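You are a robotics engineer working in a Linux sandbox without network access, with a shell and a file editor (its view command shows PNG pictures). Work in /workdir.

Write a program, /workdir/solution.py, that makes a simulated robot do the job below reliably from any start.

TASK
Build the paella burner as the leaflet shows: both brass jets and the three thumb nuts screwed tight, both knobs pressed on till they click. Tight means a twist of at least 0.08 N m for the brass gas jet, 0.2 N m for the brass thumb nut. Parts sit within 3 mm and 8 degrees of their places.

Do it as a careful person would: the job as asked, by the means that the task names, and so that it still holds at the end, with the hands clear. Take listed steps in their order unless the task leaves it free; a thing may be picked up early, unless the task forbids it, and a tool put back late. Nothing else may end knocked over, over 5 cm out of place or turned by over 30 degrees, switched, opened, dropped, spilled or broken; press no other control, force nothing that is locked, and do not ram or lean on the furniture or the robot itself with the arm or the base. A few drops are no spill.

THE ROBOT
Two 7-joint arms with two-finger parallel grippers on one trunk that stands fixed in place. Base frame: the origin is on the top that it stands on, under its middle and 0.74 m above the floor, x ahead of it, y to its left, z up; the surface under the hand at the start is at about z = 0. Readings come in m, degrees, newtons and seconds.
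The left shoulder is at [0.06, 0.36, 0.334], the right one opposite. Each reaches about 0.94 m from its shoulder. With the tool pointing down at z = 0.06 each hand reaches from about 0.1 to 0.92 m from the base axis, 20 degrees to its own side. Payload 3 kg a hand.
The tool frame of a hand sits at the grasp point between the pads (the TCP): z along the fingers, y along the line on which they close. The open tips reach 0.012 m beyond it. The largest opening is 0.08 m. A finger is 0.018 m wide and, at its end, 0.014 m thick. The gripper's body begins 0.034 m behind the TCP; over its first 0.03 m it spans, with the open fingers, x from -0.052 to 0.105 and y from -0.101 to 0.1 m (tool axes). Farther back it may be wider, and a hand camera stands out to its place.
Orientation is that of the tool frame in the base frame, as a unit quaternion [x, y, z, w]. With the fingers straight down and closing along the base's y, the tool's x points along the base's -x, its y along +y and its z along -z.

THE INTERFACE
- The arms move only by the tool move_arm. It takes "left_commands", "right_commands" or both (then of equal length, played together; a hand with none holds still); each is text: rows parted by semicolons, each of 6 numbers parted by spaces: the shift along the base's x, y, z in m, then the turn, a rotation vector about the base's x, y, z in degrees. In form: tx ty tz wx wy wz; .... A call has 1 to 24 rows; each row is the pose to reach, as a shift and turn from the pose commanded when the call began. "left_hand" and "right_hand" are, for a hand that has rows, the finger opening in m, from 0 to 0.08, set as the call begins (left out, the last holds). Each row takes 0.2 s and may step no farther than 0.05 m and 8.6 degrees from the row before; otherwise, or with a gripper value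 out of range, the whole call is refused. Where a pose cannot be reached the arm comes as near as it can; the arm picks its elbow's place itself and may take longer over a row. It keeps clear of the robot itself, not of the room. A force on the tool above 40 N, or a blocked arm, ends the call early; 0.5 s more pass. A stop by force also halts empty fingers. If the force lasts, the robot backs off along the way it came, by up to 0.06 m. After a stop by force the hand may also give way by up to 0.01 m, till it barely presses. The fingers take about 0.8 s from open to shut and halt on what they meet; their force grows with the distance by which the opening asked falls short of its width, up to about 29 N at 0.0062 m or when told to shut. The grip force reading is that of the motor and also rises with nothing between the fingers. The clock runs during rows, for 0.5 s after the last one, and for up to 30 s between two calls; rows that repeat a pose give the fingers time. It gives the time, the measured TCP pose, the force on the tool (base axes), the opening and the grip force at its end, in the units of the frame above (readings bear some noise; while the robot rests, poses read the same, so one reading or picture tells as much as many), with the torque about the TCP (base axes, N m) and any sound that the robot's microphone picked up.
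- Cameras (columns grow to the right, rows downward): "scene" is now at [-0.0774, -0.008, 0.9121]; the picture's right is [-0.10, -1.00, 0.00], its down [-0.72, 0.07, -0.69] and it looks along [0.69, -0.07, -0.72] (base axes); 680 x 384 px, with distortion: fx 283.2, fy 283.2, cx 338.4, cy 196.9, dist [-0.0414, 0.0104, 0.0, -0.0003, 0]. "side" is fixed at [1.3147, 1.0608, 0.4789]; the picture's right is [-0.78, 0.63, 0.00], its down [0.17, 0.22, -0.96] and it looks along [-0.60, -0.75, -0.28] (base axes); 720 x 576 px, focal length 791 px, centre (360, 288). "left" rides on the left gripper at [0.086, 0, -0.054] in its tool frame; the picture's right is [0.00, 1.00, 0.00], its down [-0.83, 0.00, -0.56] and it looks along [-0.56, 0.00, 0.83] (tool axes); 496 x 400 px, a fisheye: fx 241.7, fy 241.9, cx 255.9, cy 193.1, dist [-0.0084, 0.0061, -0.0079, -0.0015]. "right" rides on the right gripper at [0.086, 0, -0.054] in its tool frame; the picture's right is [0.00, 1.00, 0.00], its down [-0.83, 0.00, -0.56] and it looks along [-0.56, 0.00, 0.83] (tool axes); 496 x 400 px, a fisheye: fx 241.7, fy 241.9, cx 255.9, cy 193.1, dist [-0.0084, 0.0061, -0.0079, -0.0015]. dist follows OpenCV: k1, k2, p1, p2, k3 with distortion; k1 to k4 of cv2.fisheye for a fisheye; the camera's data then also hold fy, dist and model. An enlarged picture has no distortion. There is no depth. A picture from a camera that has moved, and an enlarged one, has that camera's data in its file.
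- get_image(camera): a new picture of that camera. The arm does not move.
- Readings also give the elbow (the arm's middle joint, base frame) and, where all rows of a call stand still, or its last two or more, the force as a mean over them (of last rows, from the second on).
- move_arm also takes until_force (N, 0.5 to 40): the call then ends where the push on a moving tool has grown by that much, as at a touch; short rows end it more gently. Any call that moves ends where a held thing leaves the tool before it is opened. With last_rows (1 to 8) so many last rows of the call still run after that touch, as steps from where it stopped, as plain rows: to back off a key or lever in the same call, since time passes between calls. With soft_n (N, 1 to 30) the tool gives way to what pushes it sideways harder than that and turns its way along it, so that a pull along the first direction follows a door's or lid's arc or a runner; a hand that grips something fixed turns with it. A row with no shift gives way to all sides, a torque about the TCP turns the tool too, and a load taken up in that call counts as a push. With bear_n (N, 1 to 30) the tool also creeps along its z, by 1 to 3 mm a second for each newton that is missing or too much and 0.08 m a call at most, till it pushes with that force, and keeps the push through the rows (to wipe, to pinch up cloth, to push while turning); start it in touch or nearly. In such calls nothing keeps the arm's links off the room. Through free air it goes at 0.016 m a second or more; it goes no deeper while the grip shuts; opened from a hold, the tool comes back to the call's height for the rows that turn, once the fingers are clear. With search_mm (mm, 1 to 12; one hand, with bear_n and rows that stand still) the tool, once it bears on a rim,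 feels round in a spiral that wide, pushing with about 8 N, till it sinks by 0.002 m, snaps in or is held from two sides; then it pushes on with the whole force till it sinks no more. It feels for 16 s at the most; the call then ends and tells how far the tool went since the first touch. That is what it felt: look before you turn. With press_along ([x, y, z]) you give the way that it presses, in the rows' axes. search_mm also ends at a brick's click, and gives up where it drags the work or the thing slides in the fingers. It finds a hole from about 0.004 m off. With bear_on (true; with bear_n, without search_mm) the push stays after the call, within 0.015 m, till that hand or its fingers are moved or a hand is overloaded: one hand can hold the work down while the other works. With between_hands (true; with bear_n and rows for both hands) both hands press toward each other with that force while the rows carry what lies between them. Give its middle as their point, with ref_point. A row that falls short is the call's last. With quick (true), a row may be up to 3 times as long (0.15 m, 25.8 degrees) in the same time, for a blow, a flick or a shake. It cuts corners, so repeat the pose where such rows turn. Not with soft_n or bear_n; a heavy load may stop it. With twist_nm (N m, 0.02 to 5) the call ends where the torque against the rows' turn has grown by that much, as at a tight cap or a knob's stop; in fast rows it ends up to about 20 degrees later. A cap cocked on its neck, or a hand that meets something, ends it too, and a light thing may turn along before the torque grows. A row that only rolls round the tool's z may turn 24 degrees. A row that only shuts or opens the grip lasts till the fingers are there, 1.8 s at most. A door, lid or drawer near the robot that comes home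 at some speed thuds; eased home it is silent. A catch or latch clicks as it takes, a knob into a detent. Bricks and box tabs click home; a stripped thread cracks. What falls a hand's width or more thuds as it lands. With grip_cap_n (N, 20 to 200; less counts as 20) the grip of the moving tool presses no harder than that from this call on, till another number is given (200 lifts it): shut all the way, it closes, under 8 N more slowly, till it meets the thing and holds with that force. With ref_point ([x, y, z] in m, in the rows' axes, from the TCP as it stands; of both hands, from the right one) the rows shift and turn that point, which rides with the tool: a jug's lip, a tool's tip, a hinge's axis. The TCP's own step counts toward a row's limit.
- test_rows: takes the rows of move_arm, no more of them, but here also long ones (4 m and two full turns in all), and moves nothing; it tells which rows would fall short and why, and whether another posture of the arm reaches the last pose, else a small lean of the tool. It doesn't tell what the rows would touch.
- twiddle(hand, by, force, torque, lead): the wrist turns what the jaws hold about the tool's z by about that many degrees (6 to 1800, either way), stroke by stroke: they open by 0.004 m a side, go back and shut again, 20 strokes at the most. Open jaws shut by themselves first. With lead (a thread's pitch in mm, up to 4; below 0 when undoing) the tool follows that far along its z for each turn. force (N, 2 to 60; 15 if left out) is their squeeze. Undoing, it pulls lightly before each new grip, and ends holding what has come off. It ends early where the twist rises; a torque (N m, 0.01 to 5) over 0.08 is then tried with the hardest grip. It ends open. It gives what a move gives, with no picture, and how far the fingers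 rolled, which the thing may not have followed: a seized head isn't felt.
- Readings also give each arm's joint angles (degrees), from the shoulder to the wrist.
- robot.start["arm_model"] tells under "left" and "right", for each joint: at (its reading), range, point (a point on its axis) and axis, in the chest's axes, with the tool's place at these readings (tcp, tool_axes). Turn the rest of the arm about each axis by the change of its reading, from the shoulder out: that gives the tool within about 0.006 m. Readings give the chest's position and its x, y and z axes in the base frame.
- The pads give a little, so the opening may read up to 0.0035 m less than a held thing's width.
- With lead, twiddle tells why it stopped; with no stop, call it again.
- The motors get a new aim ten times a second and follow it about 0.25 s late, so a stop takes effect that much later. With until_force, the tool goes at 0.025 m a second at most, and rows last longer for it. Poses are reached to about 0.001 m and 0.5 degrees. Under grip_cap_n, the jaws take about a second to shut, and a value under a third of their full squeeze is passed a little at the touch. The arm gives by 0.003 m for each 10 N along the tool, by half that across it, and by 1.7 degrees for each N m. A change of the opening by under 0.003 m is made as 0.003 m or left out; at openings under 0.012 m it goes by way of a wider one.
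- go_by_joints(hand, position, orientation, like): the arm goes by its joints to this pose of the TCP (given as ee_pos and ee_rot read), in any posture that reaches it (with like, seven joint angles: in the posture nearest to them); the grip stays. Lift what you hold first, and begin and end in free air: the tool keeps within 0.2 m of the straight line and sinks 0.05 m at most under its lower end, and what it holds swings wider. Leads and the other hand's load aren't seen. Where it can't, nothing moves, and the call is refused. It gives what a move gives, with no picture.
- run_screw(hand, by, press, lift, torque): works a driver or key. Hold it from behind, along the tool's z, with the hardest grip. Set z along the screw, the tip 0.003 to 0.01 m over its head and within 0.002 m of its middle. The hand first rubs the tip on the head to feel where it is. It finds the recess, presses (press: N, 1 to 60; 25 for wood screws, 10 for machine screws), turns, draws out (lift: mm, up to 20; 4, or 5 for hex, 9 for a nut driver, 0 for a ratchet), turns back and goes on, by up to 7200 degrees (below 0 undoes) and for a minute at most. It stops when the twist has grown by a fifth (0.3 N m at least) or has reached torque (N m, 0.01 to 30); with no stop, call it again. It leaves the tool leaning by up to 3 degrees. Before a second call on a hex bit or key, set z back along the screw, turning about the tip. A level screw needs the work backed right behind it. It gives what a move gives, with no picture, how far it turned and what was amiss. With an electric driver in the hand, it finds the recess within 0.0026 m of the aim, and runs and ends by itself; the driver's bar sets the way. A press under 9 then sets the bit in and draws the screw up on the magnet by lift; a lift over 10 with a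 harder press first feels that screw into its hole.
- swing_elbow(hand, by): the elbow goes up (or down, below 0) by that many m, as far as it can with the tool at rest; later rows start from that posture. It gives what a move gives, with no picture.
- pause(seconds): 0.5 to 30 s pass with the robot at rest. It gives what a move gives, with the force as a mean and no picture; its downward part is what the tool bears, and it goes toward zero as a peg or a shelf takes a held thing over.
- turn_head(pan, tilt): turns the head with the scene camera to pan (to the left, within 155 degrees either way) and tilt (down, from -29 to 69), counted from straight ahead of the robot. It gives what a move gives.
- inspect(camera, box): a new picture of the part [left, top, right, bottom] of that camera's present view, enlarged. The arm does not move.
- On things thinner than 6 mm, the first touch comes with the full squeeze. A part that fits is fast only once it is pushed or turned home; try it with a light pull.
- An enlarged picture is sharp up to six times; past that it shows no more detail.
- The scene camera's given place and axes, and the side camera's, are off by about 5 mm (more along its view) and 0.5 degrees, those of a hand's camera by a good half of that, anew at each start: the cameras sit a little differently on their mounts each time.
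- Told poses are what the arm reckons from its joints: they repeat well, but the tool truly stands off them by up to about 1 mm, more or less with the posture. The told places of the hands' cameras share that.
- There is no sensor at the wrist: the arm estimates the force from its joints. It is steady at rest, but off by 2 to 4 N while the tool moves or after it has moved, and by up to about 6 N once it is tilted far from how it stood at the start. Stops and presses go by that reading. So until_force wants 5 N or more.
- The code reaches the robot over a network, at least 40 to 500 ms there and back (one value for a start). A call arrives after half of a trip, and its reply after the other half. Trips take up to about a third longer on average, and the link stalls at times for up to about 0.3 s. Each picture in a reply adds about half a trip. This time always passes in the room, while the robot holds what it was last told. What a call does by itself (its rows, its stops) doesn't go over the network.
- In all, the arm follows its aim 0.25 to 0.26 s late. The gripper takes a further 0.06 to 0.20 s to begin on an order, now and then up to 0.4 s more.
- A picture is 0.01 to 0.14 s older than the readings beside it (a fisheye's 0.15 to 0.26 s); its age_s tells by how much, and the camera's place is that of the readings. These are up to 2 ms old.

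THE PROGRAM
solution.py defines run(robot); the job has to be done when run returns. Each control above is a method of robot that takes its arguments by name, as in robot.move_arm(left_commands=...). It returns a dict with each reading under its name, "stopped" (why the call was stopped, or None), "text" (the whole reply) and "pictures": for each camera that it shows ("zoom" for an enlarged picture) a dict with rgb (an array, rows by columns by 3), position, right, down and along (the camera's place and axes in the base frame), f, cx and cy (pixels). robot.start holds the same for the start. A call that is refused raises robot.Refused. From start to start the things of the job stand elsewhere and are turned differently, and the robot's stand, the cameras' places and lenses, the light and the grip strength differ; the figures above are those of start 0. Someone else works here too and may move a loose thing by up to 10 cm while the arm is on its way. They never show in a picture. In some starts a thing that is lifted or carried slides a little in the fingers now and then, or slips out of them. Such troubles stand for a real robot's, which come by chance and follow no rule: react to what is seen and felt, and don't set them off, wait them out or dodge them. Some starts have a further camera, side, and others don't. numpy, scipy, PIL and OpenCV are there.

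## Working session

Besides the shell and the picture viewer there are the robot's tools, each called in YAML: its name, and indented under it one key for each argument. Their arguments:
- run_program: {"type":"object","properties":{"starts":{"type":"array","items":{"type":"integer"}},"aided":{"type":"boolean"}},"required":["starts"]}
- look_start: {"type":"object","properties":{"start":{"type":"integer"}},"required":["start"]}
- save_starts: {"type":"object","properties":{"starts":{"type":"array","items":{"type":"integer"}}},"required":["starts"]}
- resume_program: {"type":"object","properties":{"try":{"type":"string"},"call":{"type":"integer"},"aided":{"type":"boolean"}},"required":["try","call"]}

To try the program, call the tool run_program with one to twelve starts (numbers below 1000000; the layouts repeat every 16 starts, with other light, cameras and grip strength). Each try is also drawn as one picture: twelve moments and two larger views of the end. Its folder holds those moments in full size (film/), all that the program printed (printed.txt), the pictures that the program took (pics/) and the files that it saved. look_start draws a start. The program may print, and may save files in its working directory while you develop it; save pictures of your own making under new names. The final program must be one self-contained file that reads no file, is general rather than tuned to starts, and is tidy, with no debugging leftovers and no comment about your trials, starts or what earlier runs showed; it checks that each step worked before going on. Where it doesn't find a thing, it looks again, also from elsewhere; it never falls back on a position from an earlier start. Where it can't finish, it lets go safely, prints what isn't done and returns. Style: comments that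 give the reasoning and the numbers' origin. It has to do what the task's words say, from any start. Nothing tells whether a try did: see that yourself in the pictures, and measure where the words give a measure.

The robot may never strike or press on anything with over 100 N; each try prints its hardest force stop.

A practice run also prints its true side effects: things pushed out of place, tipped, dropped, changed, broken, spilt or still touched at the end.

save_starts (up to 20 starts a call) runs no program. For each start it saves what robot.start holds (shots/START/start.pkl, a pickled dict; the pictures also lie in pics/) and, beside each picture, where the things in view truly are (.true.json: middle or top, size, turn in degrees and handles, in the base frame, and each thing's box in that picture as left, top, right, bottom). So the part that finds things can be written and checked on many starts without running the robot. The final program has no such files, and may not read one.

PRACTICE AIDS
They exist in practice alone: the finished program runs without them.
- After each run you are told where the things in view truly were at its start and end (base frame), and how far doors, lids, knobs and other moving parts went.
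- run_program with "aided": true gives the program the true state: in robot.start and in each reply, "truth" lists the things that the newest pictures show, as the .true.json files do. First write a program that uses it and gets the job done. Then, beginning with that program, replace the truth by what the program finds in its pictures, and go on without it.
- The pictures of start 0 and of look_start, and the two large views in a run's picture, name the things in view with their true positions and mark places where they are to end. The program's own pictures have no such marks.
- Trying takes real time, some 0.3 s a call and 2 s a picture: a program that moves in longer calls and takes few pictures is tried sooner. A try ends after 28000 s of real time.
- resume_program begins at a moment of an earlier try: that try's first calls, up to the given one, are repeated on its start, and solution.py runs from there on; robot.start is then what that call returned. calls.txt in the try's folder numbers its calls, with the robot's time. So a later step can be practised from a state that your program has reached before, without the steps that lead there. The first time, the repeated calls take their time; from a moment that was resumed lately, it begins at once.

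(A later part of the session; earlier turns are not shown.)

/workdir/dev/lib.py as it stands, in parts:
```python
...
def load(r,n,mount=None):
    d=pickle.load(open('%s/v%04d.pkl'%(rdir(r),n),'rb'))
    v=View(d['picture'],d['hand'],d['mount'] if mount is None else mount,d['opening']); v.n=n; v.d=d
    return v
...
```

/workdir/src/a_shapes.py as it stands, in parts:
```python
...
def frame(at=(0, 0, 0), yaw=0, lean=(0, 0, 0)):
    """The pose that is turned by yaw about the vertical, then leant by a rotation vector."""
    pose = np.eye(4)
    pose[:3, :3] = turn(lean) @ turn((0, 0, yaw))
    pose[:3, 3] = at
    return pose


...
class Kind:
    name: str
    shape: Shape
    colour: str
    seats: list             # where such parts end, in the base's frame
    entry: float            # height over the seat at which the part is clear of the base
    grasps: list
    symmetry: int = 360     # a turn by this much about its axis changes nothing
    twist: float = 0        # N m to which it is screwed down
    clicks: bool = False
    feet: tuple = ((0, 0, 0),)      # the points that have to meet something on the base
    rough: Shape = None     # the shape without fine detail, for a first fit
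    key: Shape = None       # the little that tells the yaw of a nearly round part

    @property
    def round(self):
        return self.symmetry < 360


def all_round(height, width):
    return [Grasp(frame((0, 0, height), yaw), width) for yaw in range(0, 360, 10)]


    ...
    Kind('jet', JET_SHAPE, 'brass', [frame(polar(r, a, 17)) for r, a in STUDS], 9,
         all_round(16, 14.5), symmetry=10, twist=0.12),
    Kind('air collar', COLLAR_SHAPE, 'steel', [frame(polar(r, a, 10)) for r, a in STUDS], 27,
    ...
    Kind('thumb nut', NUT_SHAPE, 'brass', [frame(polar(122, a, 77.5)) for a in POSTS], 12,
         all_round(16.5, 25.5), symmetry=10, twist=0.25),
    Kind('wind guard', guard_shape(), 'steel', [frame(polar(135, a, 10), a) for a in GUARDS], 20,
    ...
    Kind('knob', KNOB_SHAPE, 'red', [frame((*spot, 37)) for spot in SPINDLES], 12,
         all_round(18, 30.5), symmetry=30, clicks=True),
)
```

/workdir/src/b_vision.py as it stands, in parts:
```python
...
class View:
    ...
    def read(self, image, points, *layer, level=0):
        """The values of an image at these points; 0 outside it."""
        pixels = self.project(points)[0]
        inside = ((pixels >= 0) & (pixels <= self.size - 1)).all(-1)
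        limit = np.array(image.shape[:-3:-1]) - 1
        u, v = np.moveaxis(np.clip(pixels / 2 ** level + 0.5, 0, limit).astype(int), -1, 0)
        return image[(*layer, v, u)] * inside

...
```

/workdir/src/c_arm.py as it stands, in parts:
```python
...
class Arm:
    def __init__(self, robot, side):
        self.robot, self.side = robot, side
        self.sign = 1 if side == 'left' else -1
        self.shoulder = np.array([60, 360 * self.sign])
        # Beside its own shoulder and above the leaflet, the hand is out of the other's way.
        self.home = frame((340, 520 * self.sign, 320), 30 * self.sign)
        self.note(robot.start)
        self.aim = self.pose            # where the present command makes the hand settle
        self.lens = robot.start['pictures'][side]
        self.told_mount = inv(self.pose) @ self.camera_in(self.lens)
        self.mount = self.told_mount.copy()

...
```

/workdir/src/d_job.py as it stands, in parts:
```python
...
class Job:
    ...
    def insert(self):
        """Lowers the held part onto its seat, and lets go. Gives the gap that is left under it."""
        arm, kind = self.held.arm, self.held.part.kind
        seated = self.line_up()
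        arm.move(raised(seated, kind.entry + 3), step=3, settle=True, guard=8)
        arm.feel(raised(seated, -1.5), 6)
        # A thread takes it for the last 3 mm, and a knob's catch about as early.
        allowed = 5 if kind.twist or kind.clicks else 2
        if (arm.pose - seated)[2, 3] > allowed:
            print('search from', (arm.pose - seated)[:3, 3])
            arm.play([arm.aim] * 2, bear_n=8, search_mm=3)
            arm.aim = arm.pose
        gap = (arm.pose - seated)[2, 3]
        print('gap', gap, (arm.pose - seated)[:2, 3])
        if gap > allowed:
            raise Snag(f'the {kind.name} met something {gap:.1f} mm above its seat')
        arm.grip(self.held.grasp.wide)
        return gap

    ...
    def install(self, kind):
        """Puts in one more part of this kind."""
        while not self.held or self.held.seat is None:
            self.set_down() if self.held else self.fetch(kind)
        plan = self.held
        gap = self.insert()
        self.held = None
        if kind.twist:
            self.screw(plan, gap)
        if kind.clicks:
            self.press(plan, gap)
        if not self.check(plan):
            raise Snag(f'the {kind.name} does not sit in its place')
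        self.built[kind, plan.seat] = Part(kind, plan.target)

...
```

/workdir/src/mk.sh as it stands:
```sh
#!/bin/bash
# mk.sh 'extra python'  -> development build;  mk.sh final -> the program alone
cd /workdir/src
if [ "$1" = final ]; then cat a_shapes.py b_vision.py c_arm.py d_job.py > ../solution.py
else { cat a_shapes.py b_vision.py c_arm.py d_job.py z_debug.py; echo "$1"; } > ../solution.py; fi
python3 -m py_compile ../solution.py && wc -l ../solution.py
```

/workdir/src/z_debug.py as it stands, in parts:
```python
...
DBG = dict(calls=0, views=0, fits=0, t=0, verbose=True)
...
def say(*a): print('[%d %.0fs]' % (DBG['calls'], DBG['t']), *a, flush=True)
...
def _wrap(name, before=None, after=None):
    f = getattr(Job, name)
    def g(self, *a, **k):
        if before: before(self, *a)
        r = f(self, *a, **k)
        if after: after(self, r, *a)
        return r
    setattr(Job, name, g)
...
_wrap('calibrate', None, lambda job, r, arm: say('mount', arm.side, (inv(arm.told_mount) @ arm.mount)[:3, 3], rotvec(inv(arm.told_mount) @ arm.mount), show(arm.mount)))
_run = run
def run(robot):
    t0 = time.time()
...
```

```bash
cd /workdir; cat dev/log.sh; ls runs; grep -h "picked" runs/01[1-9]_start1/printed.txt | cut -c1-200; tail -30 runs/019_start1/printed.txt | cut -c1-260
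```

```text
#!/bin/bash
# log.sh RUN [lines]: the printed log without plain moves
f=$(ls -d /workdir/runs/$1* | head -1)/printed.txt
sed 's/move_arm //; s/; the commanded pose[^]]*//' $f | grep -Ev '^\[[0-9]+ [0-9]+s\] (left|right) \{.*\[\]$' | grep -v 'measure_loose/pick' | cut -c1-${W:-190}
002_start1
003_start1
004_start1
005_start1
006_start1
007_start1
008_start1
009_start1
010_start1
010_start2
011_start1
012_start1
013_start1
014_start1
015_start1
016_start1
017_start1
018_start1
019_start1
[36 102s] picked w 13.9 (-0.08 -0.04 -16.64) yaw 9.77 lean (-0.16 -0.20) q [-15.6, 37.5, 4.4, 112.9, -5.2, 29.6, 2.7] grip 32.3
[135 296s] picked w 14.0 (0.26 0.02 -15.79) yaw 10.11 lean (0.07 0.00) q [2.4, 36.8, -7.7, 114.8, 9.4, 28.7, -1.4] grip 32.2
[230 559s] picked w 31.9 (0.57 0.01 -34.33) yaw 39.80 lean (0.02 0.04) q [3.3, 34.0, -3.2, 116.0, 3.7, 30.0, 37.7] grip 32.0
[230 559s] picked w 31.9 (0.04 -0.11 -33.84) yaw 39.70 lean (-0.18 -0.03) q [3.0, 33.9, -3.0, 116.1, 3.8, 29.8, 37.5] grip 31.9
[252 601s] picked w 32.2 (0.24 0.07 -33.97) yaw 29.84 lean (0.11 0.08) q [8.0, 34.3, -1.8, 115.1, 1.9, 30.5, 35.3] grip 32.1
[274 643s] picked w 29.3 (0.19 40.05 -26.62) yaw -90.11 lean (0.11 -0.10) q [-7.0, 22.6, 1.2, 140.1, -2.0, 17.0, -63.4] grip 31.8
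[296 682s] picked w 29.7 (0.09 -87.81 -27.27) yaw 90.12 lean (0.41 -0.01) q [4.4, 26.5, -2.0, 132.1, 2.9, 21.2, 60.5] grip 31.6
[319 727s] picked w 12.1 (50.11 0.22 -29.03) yaw -179.85 lean (0.17 -0.11) q [19.2, 38.9, -0.6, 107.3, 0.9, 33.9, 107.6] grip 32.1
[319 727s] picked w 23.8 (-0.05 0.07 -14.44) yaw 0.03 lean (0.28 -0.27) q [-28.4, 52.6, 45.3, 106.5, -53.7, 45.6, -43.6] grip 32.4
[342 775s] picked w 23.8 (0.03 -0.01 -14.44) yaw 0.03 lean (-0.05 -0.01) q [-44.0, 42.5, 43.7, 123.6, -54.5, 35.7, -50.7] grip 32.3
[365 824s] picked w 11.7 (51.88 0.17 -38.62) yaw -179.90 lean (0.12 -0.05) q [34.6, 56.8, 12.7, 73.0, -13.5, 51.6, -39.1] grip 32.1
[382 864s] picked w 23.8 (0.01 0.01 -14.54) yaw -0.02 lean (0.03 0.19) q [10.3, 22.3, -12.7, 145.5, 22.0, 13.6, -96.8] grip 32.3
[404 909s] picked w 22.3 (0.49 0.01 -17.60) yaw 50.32 lean (0.04 -0.05) q [-79.5, 49.7, 66.6, 150.7, -85.2, 44.8, 9.8] grip 32.1
[405 911s] move_arm left {} (430.40 329.70 135.70) yaw -50.57 lean (0.04 0.36) w 22.3 F [-0.4, -0.3, -3.1] T [-0.29, -0.14, -0.06] []
[406 914s] move_arm left {} (557.80 -182.70 136.10) yaw -20.73 lean (0.02 0.11) w 22.3 F [0.0, -0.8, -0.9] T [0.11, 0.2, -0.02] []
[407 916s] move_arm left {'until_force': 12} (557.80 -182.50 117.20) yaw -20.73 lean (0.02 0.11) w 22.3 F [0.5, -1.1, -1.2] T [-0.08, 0.01, -0.02] []
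[409 916s]   fit#60 measure_held/line_up/insert thumb nut [408, 409] (0.86 -0.22 -17.83) yaw 50.32 lean (0.12 -0.73) q 0.92
[409 916s]   fit#61 measure_base/line_up/insert base [408, 409] (497.95 -75.17 0.04) yaw -0.11 lean (0.04 0.02) q 0.83
[410 919s] move_arm left {'until_force': 8} (558.70 -180.10 110.50) yaw -20.73 lean (0.10 0.56) w 22.3 F [-0.8, -0.2, -1.0] T [0.02, 0.08, -0.05] []
[411 922s] move_arm left {'until_force': 6} (558.20 -180.40 100.80) yaw -20.73 lean (0.10 0.56) w 22.3 F [-0.4, 0.2, -2.2] T [-0.35, -0.11, 0.11] ["stopped in row 8 (left hand): the force on the tool changed by as much as was asked; the commanded pose now lies
search from [-0.07  0.14  5.51]
[412 927s] move_arm left {'bear_n': 8, 'search_mm': 3} (558.30 -180.40 100.70) yaw -21.32 lean (-0.10 0.72) w 22.3 F [-1.3, 0.8, -1.2] T [-0.16, -0.13, -0.05] ['the left tool went since the first touch: [0.0, 0.0, -0.0001]', 'stopped in row 2 (left hand): it s
gap 5.406984995414547 [0.03 0.14]
Traceback (most recent call last):
  File "solution.py", line 1283, in run
    try: _run(robot)
         ~~~~^^^^^^^
  File "solution.py", line 1195, in run
    job.build()
    ~~~~~~~~~^^
  File "solution.py", line 1189, in build
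    self.install(kind)
    ~~~~~~~~~~~~^^^^^^
  File "solution.py", line 1259, in g
    r = f(self, *a, **k)
  File "solution.py", line 1176, in install
    gap = self.insert()
  File "solution.py", line 1259, in g
    r = f(self, *a, **k)
  File "solution.py", line 1088, in insert
    raise Snag(f'the {kind.name} met something {gap:.1f} mm above its seat')
<run_path>.Snag: the thumb nut met something 5.4 mm above its seat
[412 927s] real time 163 cpu 8 views 12
```

```bash
cd /workdir; ls shots/0 shots/0/pics; cat dev/mont.py | head -30; python3 - <<'E'
import pickle,numpy as np
from PIL import Image
ims=[]
for s in range(16):
    d=pickle.load(open(f'shots/{s}/start.pkl','rb'))
    print(s,d['left_ee_pos'],d['right_ee_pos'],list(d['pictures']))
    ims.append(Image.fromarray(d['pictures']['scene']['rgb']).resize((510,288)))
W=Image.new('RGB',(510*4,288*4))
for i,im in enumerate(ims): W.paste(im,(510*(i%4),288*(i//4)))
W.save('dev/m.png')
E
```

```text
shots/0:
pics
start.pkl

shots/0/pics:
000_left.json
000_left.png
000_left.true.json
000_right.json
000_right.png
000_right.true.json
000_scene.json
000_scene.png
000_scene.true.json
000_side.json
000_side.png
000_side.true.json
import sys
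from PIL import Image, ImageDraw
def mont(files,out,cols=3,scale=1.0):
    ims=[Image.open(f).convert('RGB') for f in files]
    ims=[i.resize((int(i.width*scale),int(i.height*scale)),Image.LANCZOS) if scale!=1 else i for i in ims]
    w=max(i.width for i in ims); h=max(i.height for i in ims)
    rows=(len(ims)+cols-1)//cols
    W=Image.new('RGB',(w*min(cols,len(ims)),h*rows))
    for k,(i,f) in enumerate(zip(ims,files)):
        ImageDraw.Draw(i).text((3,3),f.split('/')[-1][:-4],fill=(255,255,0))
        W.paste(i,((k%cols)*w,(k//cols)*h))
    W.save(out)
if __name__=='__main__':
    cols=int(sys.argv[1]); scale=float(sys.argv[2])
    mont(sys.argv[3:],'/workdir/dev/m.png',cols,scale)
0 [0.5083, 0.3574, 0.2525] [0.609, -0.0219, 0.2897] ['scene', 'right', 'left', 'side']
1 [0.4624, 0.2766, 0.2997] [0.6763, -0.1631, 0.326] ['scene', 'right', 'left', 'side']
2 [0.4463, 0.3401, 0.352] [0.5713, -0.1128, 0.2599] ['scene', 'right', 'left', 'side']
3 [0.5023, 0.2966, 0.2757] [0.5975, -0.1752, 0.3175] ['scene', 'right', 'left', 'side']
4 [0.514, 0.2808, 0.3372] [0.5822, -0.1371, 0.2738] ['scene', 'right', 'left', 'side']
5 [0.5418, 0.3075, 0.2963] [0.64, -0.1967, 0.2709] ['scene', 'right', 'left', 'side']
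6 [0.4901, 0.2999, 0.3045] [0.4982, -0.2077, 0.259] ['scene', 'right', 'left', 'side']
7 [0.5009, 0.4475, 0.2837] [0.5141, -0.0259, 0.303] ['scene', 'right', 'left', 'side']
8 [0.5617, 0.252, 0.3279] [0.623, -0.2018, 0.26] ['scene', 'right', 'left', 'side']
9 [0.462, 0.253, 0.3163] [0.4988, -0.1312, 0.3514] ['scene', 'right', 'left', 'side']
10 [0.4696, 0.2729, 0.3428] [0.4848, -0.1947, 0.2792] ['scene', 'right', 'left', 'side']
11 [0.4901, 0.2886, 0.2956] [0.6553, -0.2112, 0.2923] ['scene', 'right', 'left', 'side']
12 [0.4912, 0.2466, 0.2746] [0.5213, -0.2057, 0.2565] ['scene', 'right', 'left', 'side']
13 [0.4743, 0.3903, 0.3238] [0.6392, -0.1279, 0.3332] ['scene', 'right', 'left', 'side']
14 [0.5213, 0.3439, 0.2825] [0.5021, -0.2097, 0.3202] ['scene', 'right', 'left', 'side']
15 [0.5752, 0.3768, 0.3132] [0.5445, -0.2033, 0.3372] ['scene', 'right', 'left', 'side']
```

View /workdir/dev/m.png

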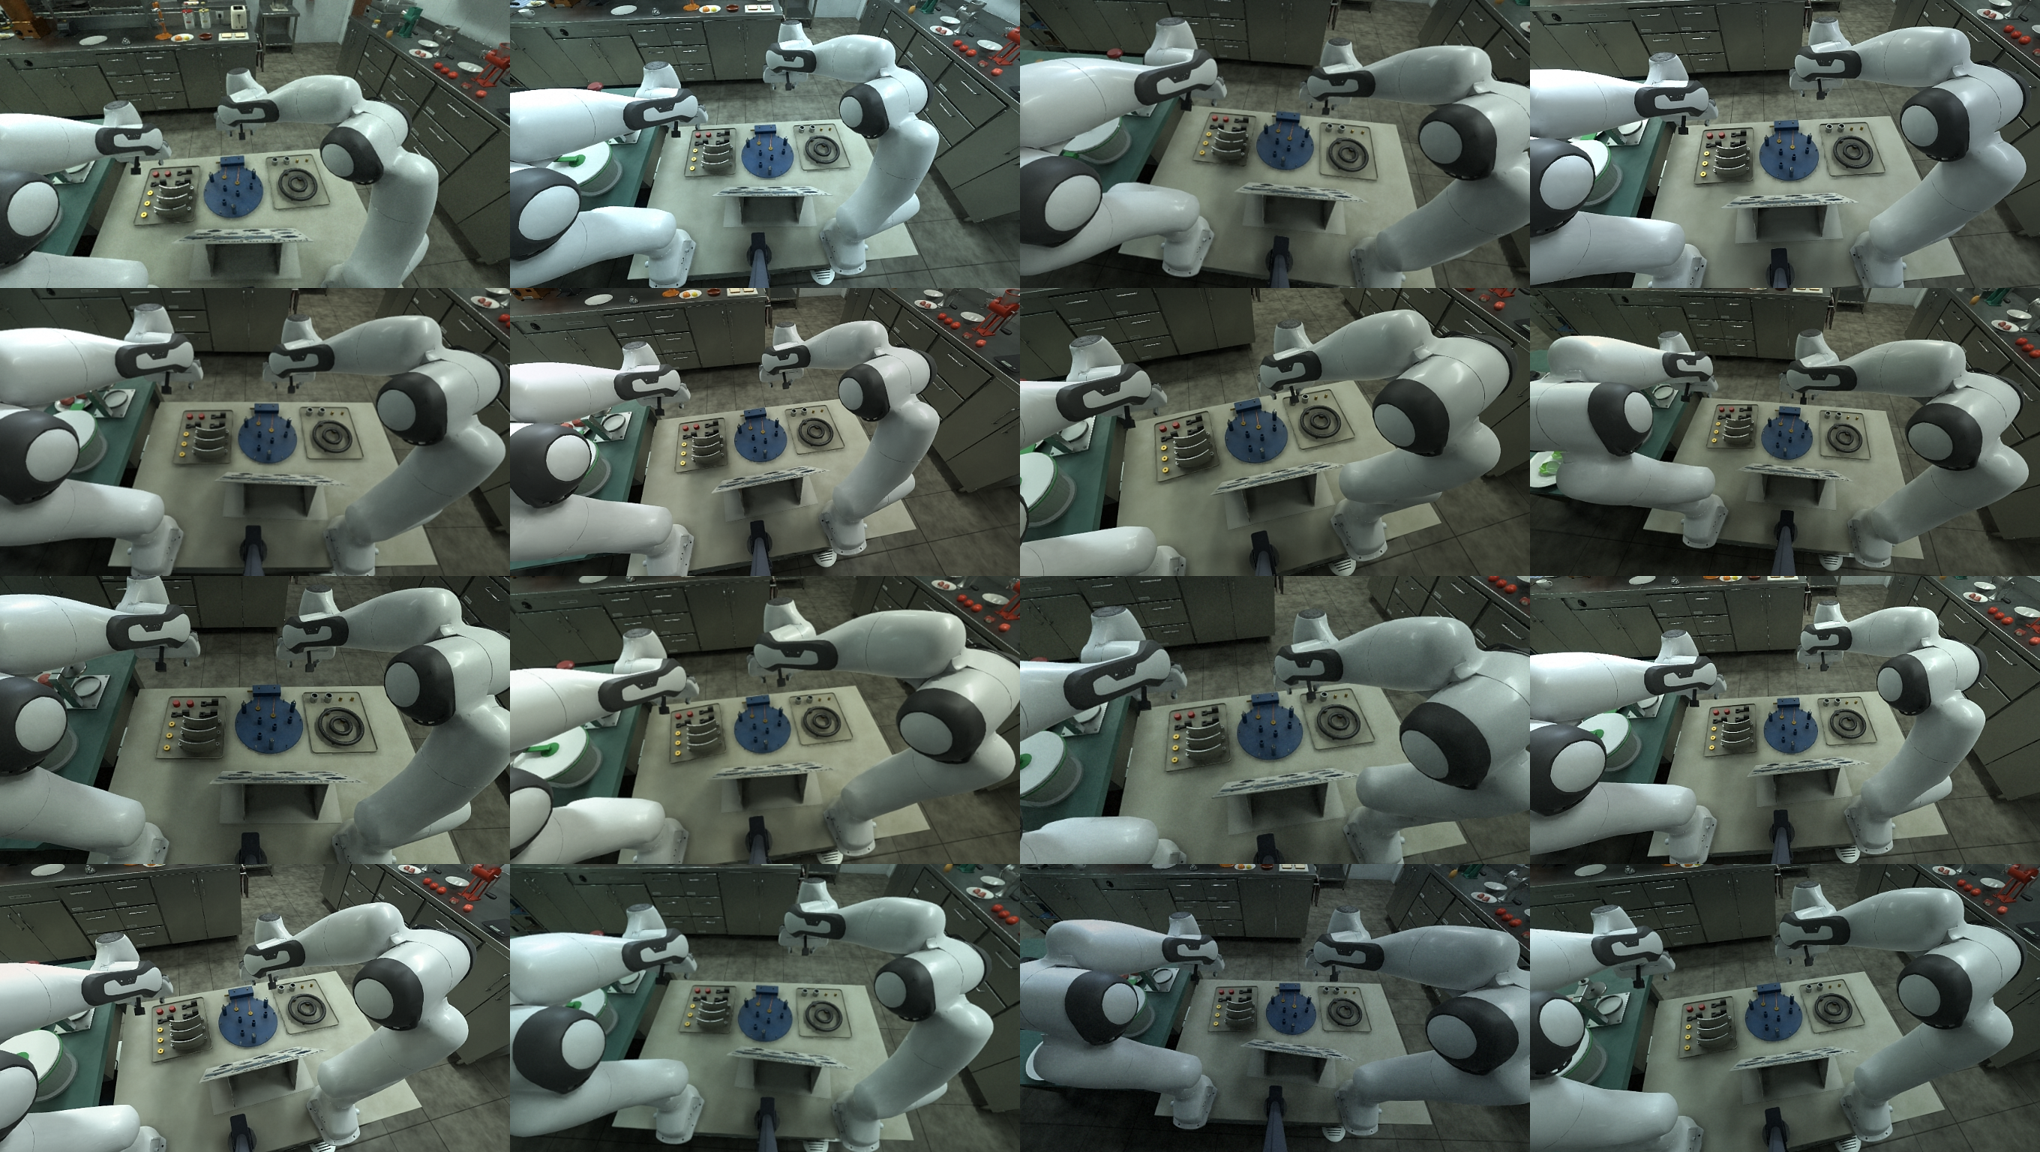

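```bash
cd /workdir/src; python3 - <<'E'
import re
def sub(f,a,b,n=1):
    s=open(f).read(); assert s.count(a)>=1,(f,a); open(f,'w').write(s.replace(a,b))
sub('a_shapes.py',"""    twist: float = 0        # N m to which it is screwed down
    clicks: bool = False
""","""    catch: float = 0        # height over the seat at which a thread or a clip takes it
    twist: float = 0        # N m to which it is screwed down; without it, it is pressed home
""")
sub('a_shapes.py',"symmetry=10, twist=0.12","symmetry=10, catch=3, twist=0.12")
sub('a_shapes.py',"all_round(16.5, 25.5), symmetry=10, twist=0.25","all_round(16.5, 24), symmetry=10, catch=5.5, twist=0.25")
sub('a_shapes.py',"symmetry=30, clicks=True","symmetry=30, catch=6")
sub('d_job.py',"""        # A thread takes it for the last 3 mm, and a knob's catch about as early.
        allowed = 5 if kind.twist or kind.clicks else 2
""","""        allowed = kind.catch + 2
""")
sub('d_job.py',"        if kind.clicks:\n","        elif kind.catch:\n")
sub('c_arm.py',"""        # Beside its own shoulder and above the leaflet, the hand is out of the other's way.
        self.home = frame((340, 520 * self.sign, 320), 30 * self.sign)
""","""        # Out of the other hand's way, but not so near the shoulder that the elbow has to swing out.
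        self.home = frame((460, 520 * self.sign, 300), -45 * self.sign)
""")
s=open('z_debug.py').read()
s=s.replace("_run = run\n","_wrap('park', None, lambda job, r, arm: getattr(arm, 'q', None) and arm.q != DBG.get(arm.side) and (DBG.update({arm.side: arm.q}), say('parked', arm.side, arm.q)))\n_run = run\n")
open('z_debug.py','w').write(s)
E
./mk.sh "DBG['all']=1; RESUME='/workdir/runs/019_start1/c0393.pkl'
_b = Job.build
def build(job):
    a = job.arms[1]
    job.rise(a); a.move(a.home); say(a.q)
    a.call('swing_elbow', hand='left', by=0.3); say(a.q); a.aim = a.pose
    _b(job)
Job.build = build
STOP = lambda job, kind: sum(k.name == 'thumb nut' for k, s in job.built) >= 1"
```

```text
1297 ../solution.py
```

resume_program:
  try: "019_start1"
  call: 393

```text
start 1: the program ran to its end; ended at 1134 s after 137 calls; force stops 0; side effects: none; picture: runs/020_start1/film.png
truly, at the start (base frame, m): paella burner base middle [0.525, -0.075, 0.045], turned 90.0 degrees; air collar middle [0.657, -0.36, 0.022], turned 90.0 degrees; small burner ring middle [0.506, -0.386, 0.019], turned -30.0 degrees; air collar middle [0.657, -0.295, 0.022], turned 90.0 degrees; large burner ring middle [0.506, -0.384, 0.019], turned 30.0 degrees; iron pan rest middle [0.599, 0.178, 0.022], turned 90.0 degrees; wind guard middle [0.541, 0.199, 0.039], turned 90.0 degrees; iron pan rest middle [0.599, 0.3, 0.022], turned 90.0 degrees; wind guard middle [0.486, 0.199, 0.039], turned 90.0 degrees; iron pan rest middle [0.659, 0.178, 0.022], turned 90.0 degrees; wind guard middle [0.431, 0.199, 0.039], turned 90.0 degrees; brass gas jet middle [0.657, -0.475, 0.014], turned 90.0 degrees; red gas knob middle [0.659, 0.267, 0.015], turned 90.0 degrees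; brass gas jet middle [0.657, -0.42, 0.014], turned 90.0 degrees; red gas knob middle [0.659, 0.329, 0.015], turned 90.0 degrees; brass thumb nut middle [0.545, 0.329, 0.012], turned 90.0 degrees
truly, at the end (base frame, m): paella burner base middle [0.525, -0.075, 0.045], turned 90.0 degrees; air collar middle [0.533, -0.096, 0.028], turned -179.0 degrees; small burner ring middle [0.501, -0.077, 0.05], turned -30.0 degrees; air collar middle [0.574, -0.031, 0.028], turned 180.0 degrees; large burner ring middle [0.501, -0.073, 0.05], turned 30.0 degrees; iron pan rest middle [0.404, -0.075, 0.083], turned -180.0 degrees; wind guard middle [0.541, 0.199, 0.039], turned 90.0 degrees; iron pan rest middle [0.544, 0.005, 0.083], turned 59.0 degrees; wind guard middle [0.486, 0.199, 0.039], turned 90.0 degrees; iron pan rest middle [0.544, -0.156, 0.083], turned -60.0 degrees; wind guard middle [0.431, 0.199, 0.039], turned 90.0 degrees; red gas knob middle [0.659, 0.267, 0.015], turned 90.0 degrees; red gas knob middle [0.659, 0.329, 0.015], turned 90.0 degrees; brass thumb nut middle [0.545, 0.329, 0.012], turned 90.0 degrees; brass thumb nut middle [0.488, 0.329, 0.012], turned 90.0 degrees; brass thumb nut middle [0.559, -0.181, 0.085], turned 107.0 degrees
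1.6, 1.5, -2.6] T [-0.43, -0.04, 0.13] []
[519 1116s] move_arm left {'twist_nm': 0.25} (559.40 -180.80 95.30) yaw -28.49 lean (-0.14 -0.08) w 22.9 F [-0.7, -0.5, -2.3] T [0.12, -0.08, 0.16] []
[520 1118s] move_arm left {'left_hand': 0.032} (559.40 -180.80 95.20) yaw -28.60 lean (-0.14 -0.08) w 31.9 F [-0.8, -0.6, -2.2] T [0.08, -0.08, 0.07] []
[521 1119s] move_arm left {'left_hand': 0.0} (559.50 -180.80 95.20) yaw -28.71 lean (-0.14 -0.08) w 22.9 F [-0.9, -0.5, -1.9] T [0.15, -0.1, 0.11] []
[522 1121s] move_arm left {} (559.70 -180.60 94.20) yaw -169.56 lean (0.01 -0.11) w 23.0 F [-2.1, 0.0, -1.4] T [-0.11, 0.02, 0.02] []
[523 1122s] move_arm left {'left_hand': 0.032} (559.80 -180.60 94.20) yaw -169.56 lean (0.01 -0.11) w 32.0 F [-1.3, -0.7, -1.8] T [-0.06, 0.02, -0.12] []
[524 1125s] move_arm left {} (559.80 -181.00 95.00) yaw -19.58 lean (-0.02 -0.11) w 32.0 F [-0.4, -1.1, -3.0] T [0.06, -0.19, -0.07] []
[525 1126s] move_arm left {'left_hand': 0.0} (559.90 -180.80 95.00) yaw -19.45 lean (-0.02 -0.11) w 23.0 F [-1.7, 0.5, -2.0] T [0.09, -0.43, 0.0] []
[526 1128s] move_arm left {'twist_nm': 0.25} (559.60 -180.70 95.00) yaw -28.60 lean (-0.11 0.03) w 22.9 F [-1.2, 1.0, -1.6] T [-0.36, -0.06, 0.07] []
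[527 1129s] move_arm left {'left_hand': 0.032} (559.50 -180.70 94.90) yaw -28.71 lean (-0.11 0.03) w 31.9 F [-1.4, 0.1, -1.6] T [-0.25, -0.09, 0.04] []
[528 1130s] move_arm left {'left_hand': 0.0} (559.60 -180.70 94.90) yaw -28.71 lean (-0.11 0.03) w 22.9 F [-1.0, 0.1, -1.6] T [-0.34, -0.01, -0.01] []
[529 1132s] move_arm left {} (560.00 -180.80 94.30) yaw -169.56 lean (-0.11 -0.01) w 23.0 F [1.5, -2.1, -2.1] T [0.17, -0.05, -0.02] []
[530 1134s] move_arm left {'left_hand': 0.032} (560.00 -180.80 94.20) yaw -169.67 lean (-0.11 -0.01) w 32.0 F [-0.1, -1.2, -2.1] T [0.01, -0.1, -0.04] []
Traceback (most recent call last):
  File "solution.py", line 1283, in run
    try: _run(robot)
         ~~~~^^^^^^^
  File "solution.py", line 1194, in run
    job.build()
    ~~~~~~~~~^^
  File "solution.py", line 1295, in build
    _b(job)
    ~~^^^^^
  File "solution.py", line 1188, in build
    self.install(kind)
    ~~~~~~~~~~~~^^^^^^
  File "solution.py", line 1258, in g
    r = f(self, *a, **k)
  File "solution.py", line 1178, in install
    self.screw(plan, gap)
    ~~~~~~~~~~^^^^^^^^^^^
  File "solution.py", line 1119, in screw
    raise Snag(f'the {kind.name} does not get tight')
<run_path>.Snag: the thumb nut does not get tight
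[530 1134s] real time 467 cpu 3 views 4
```

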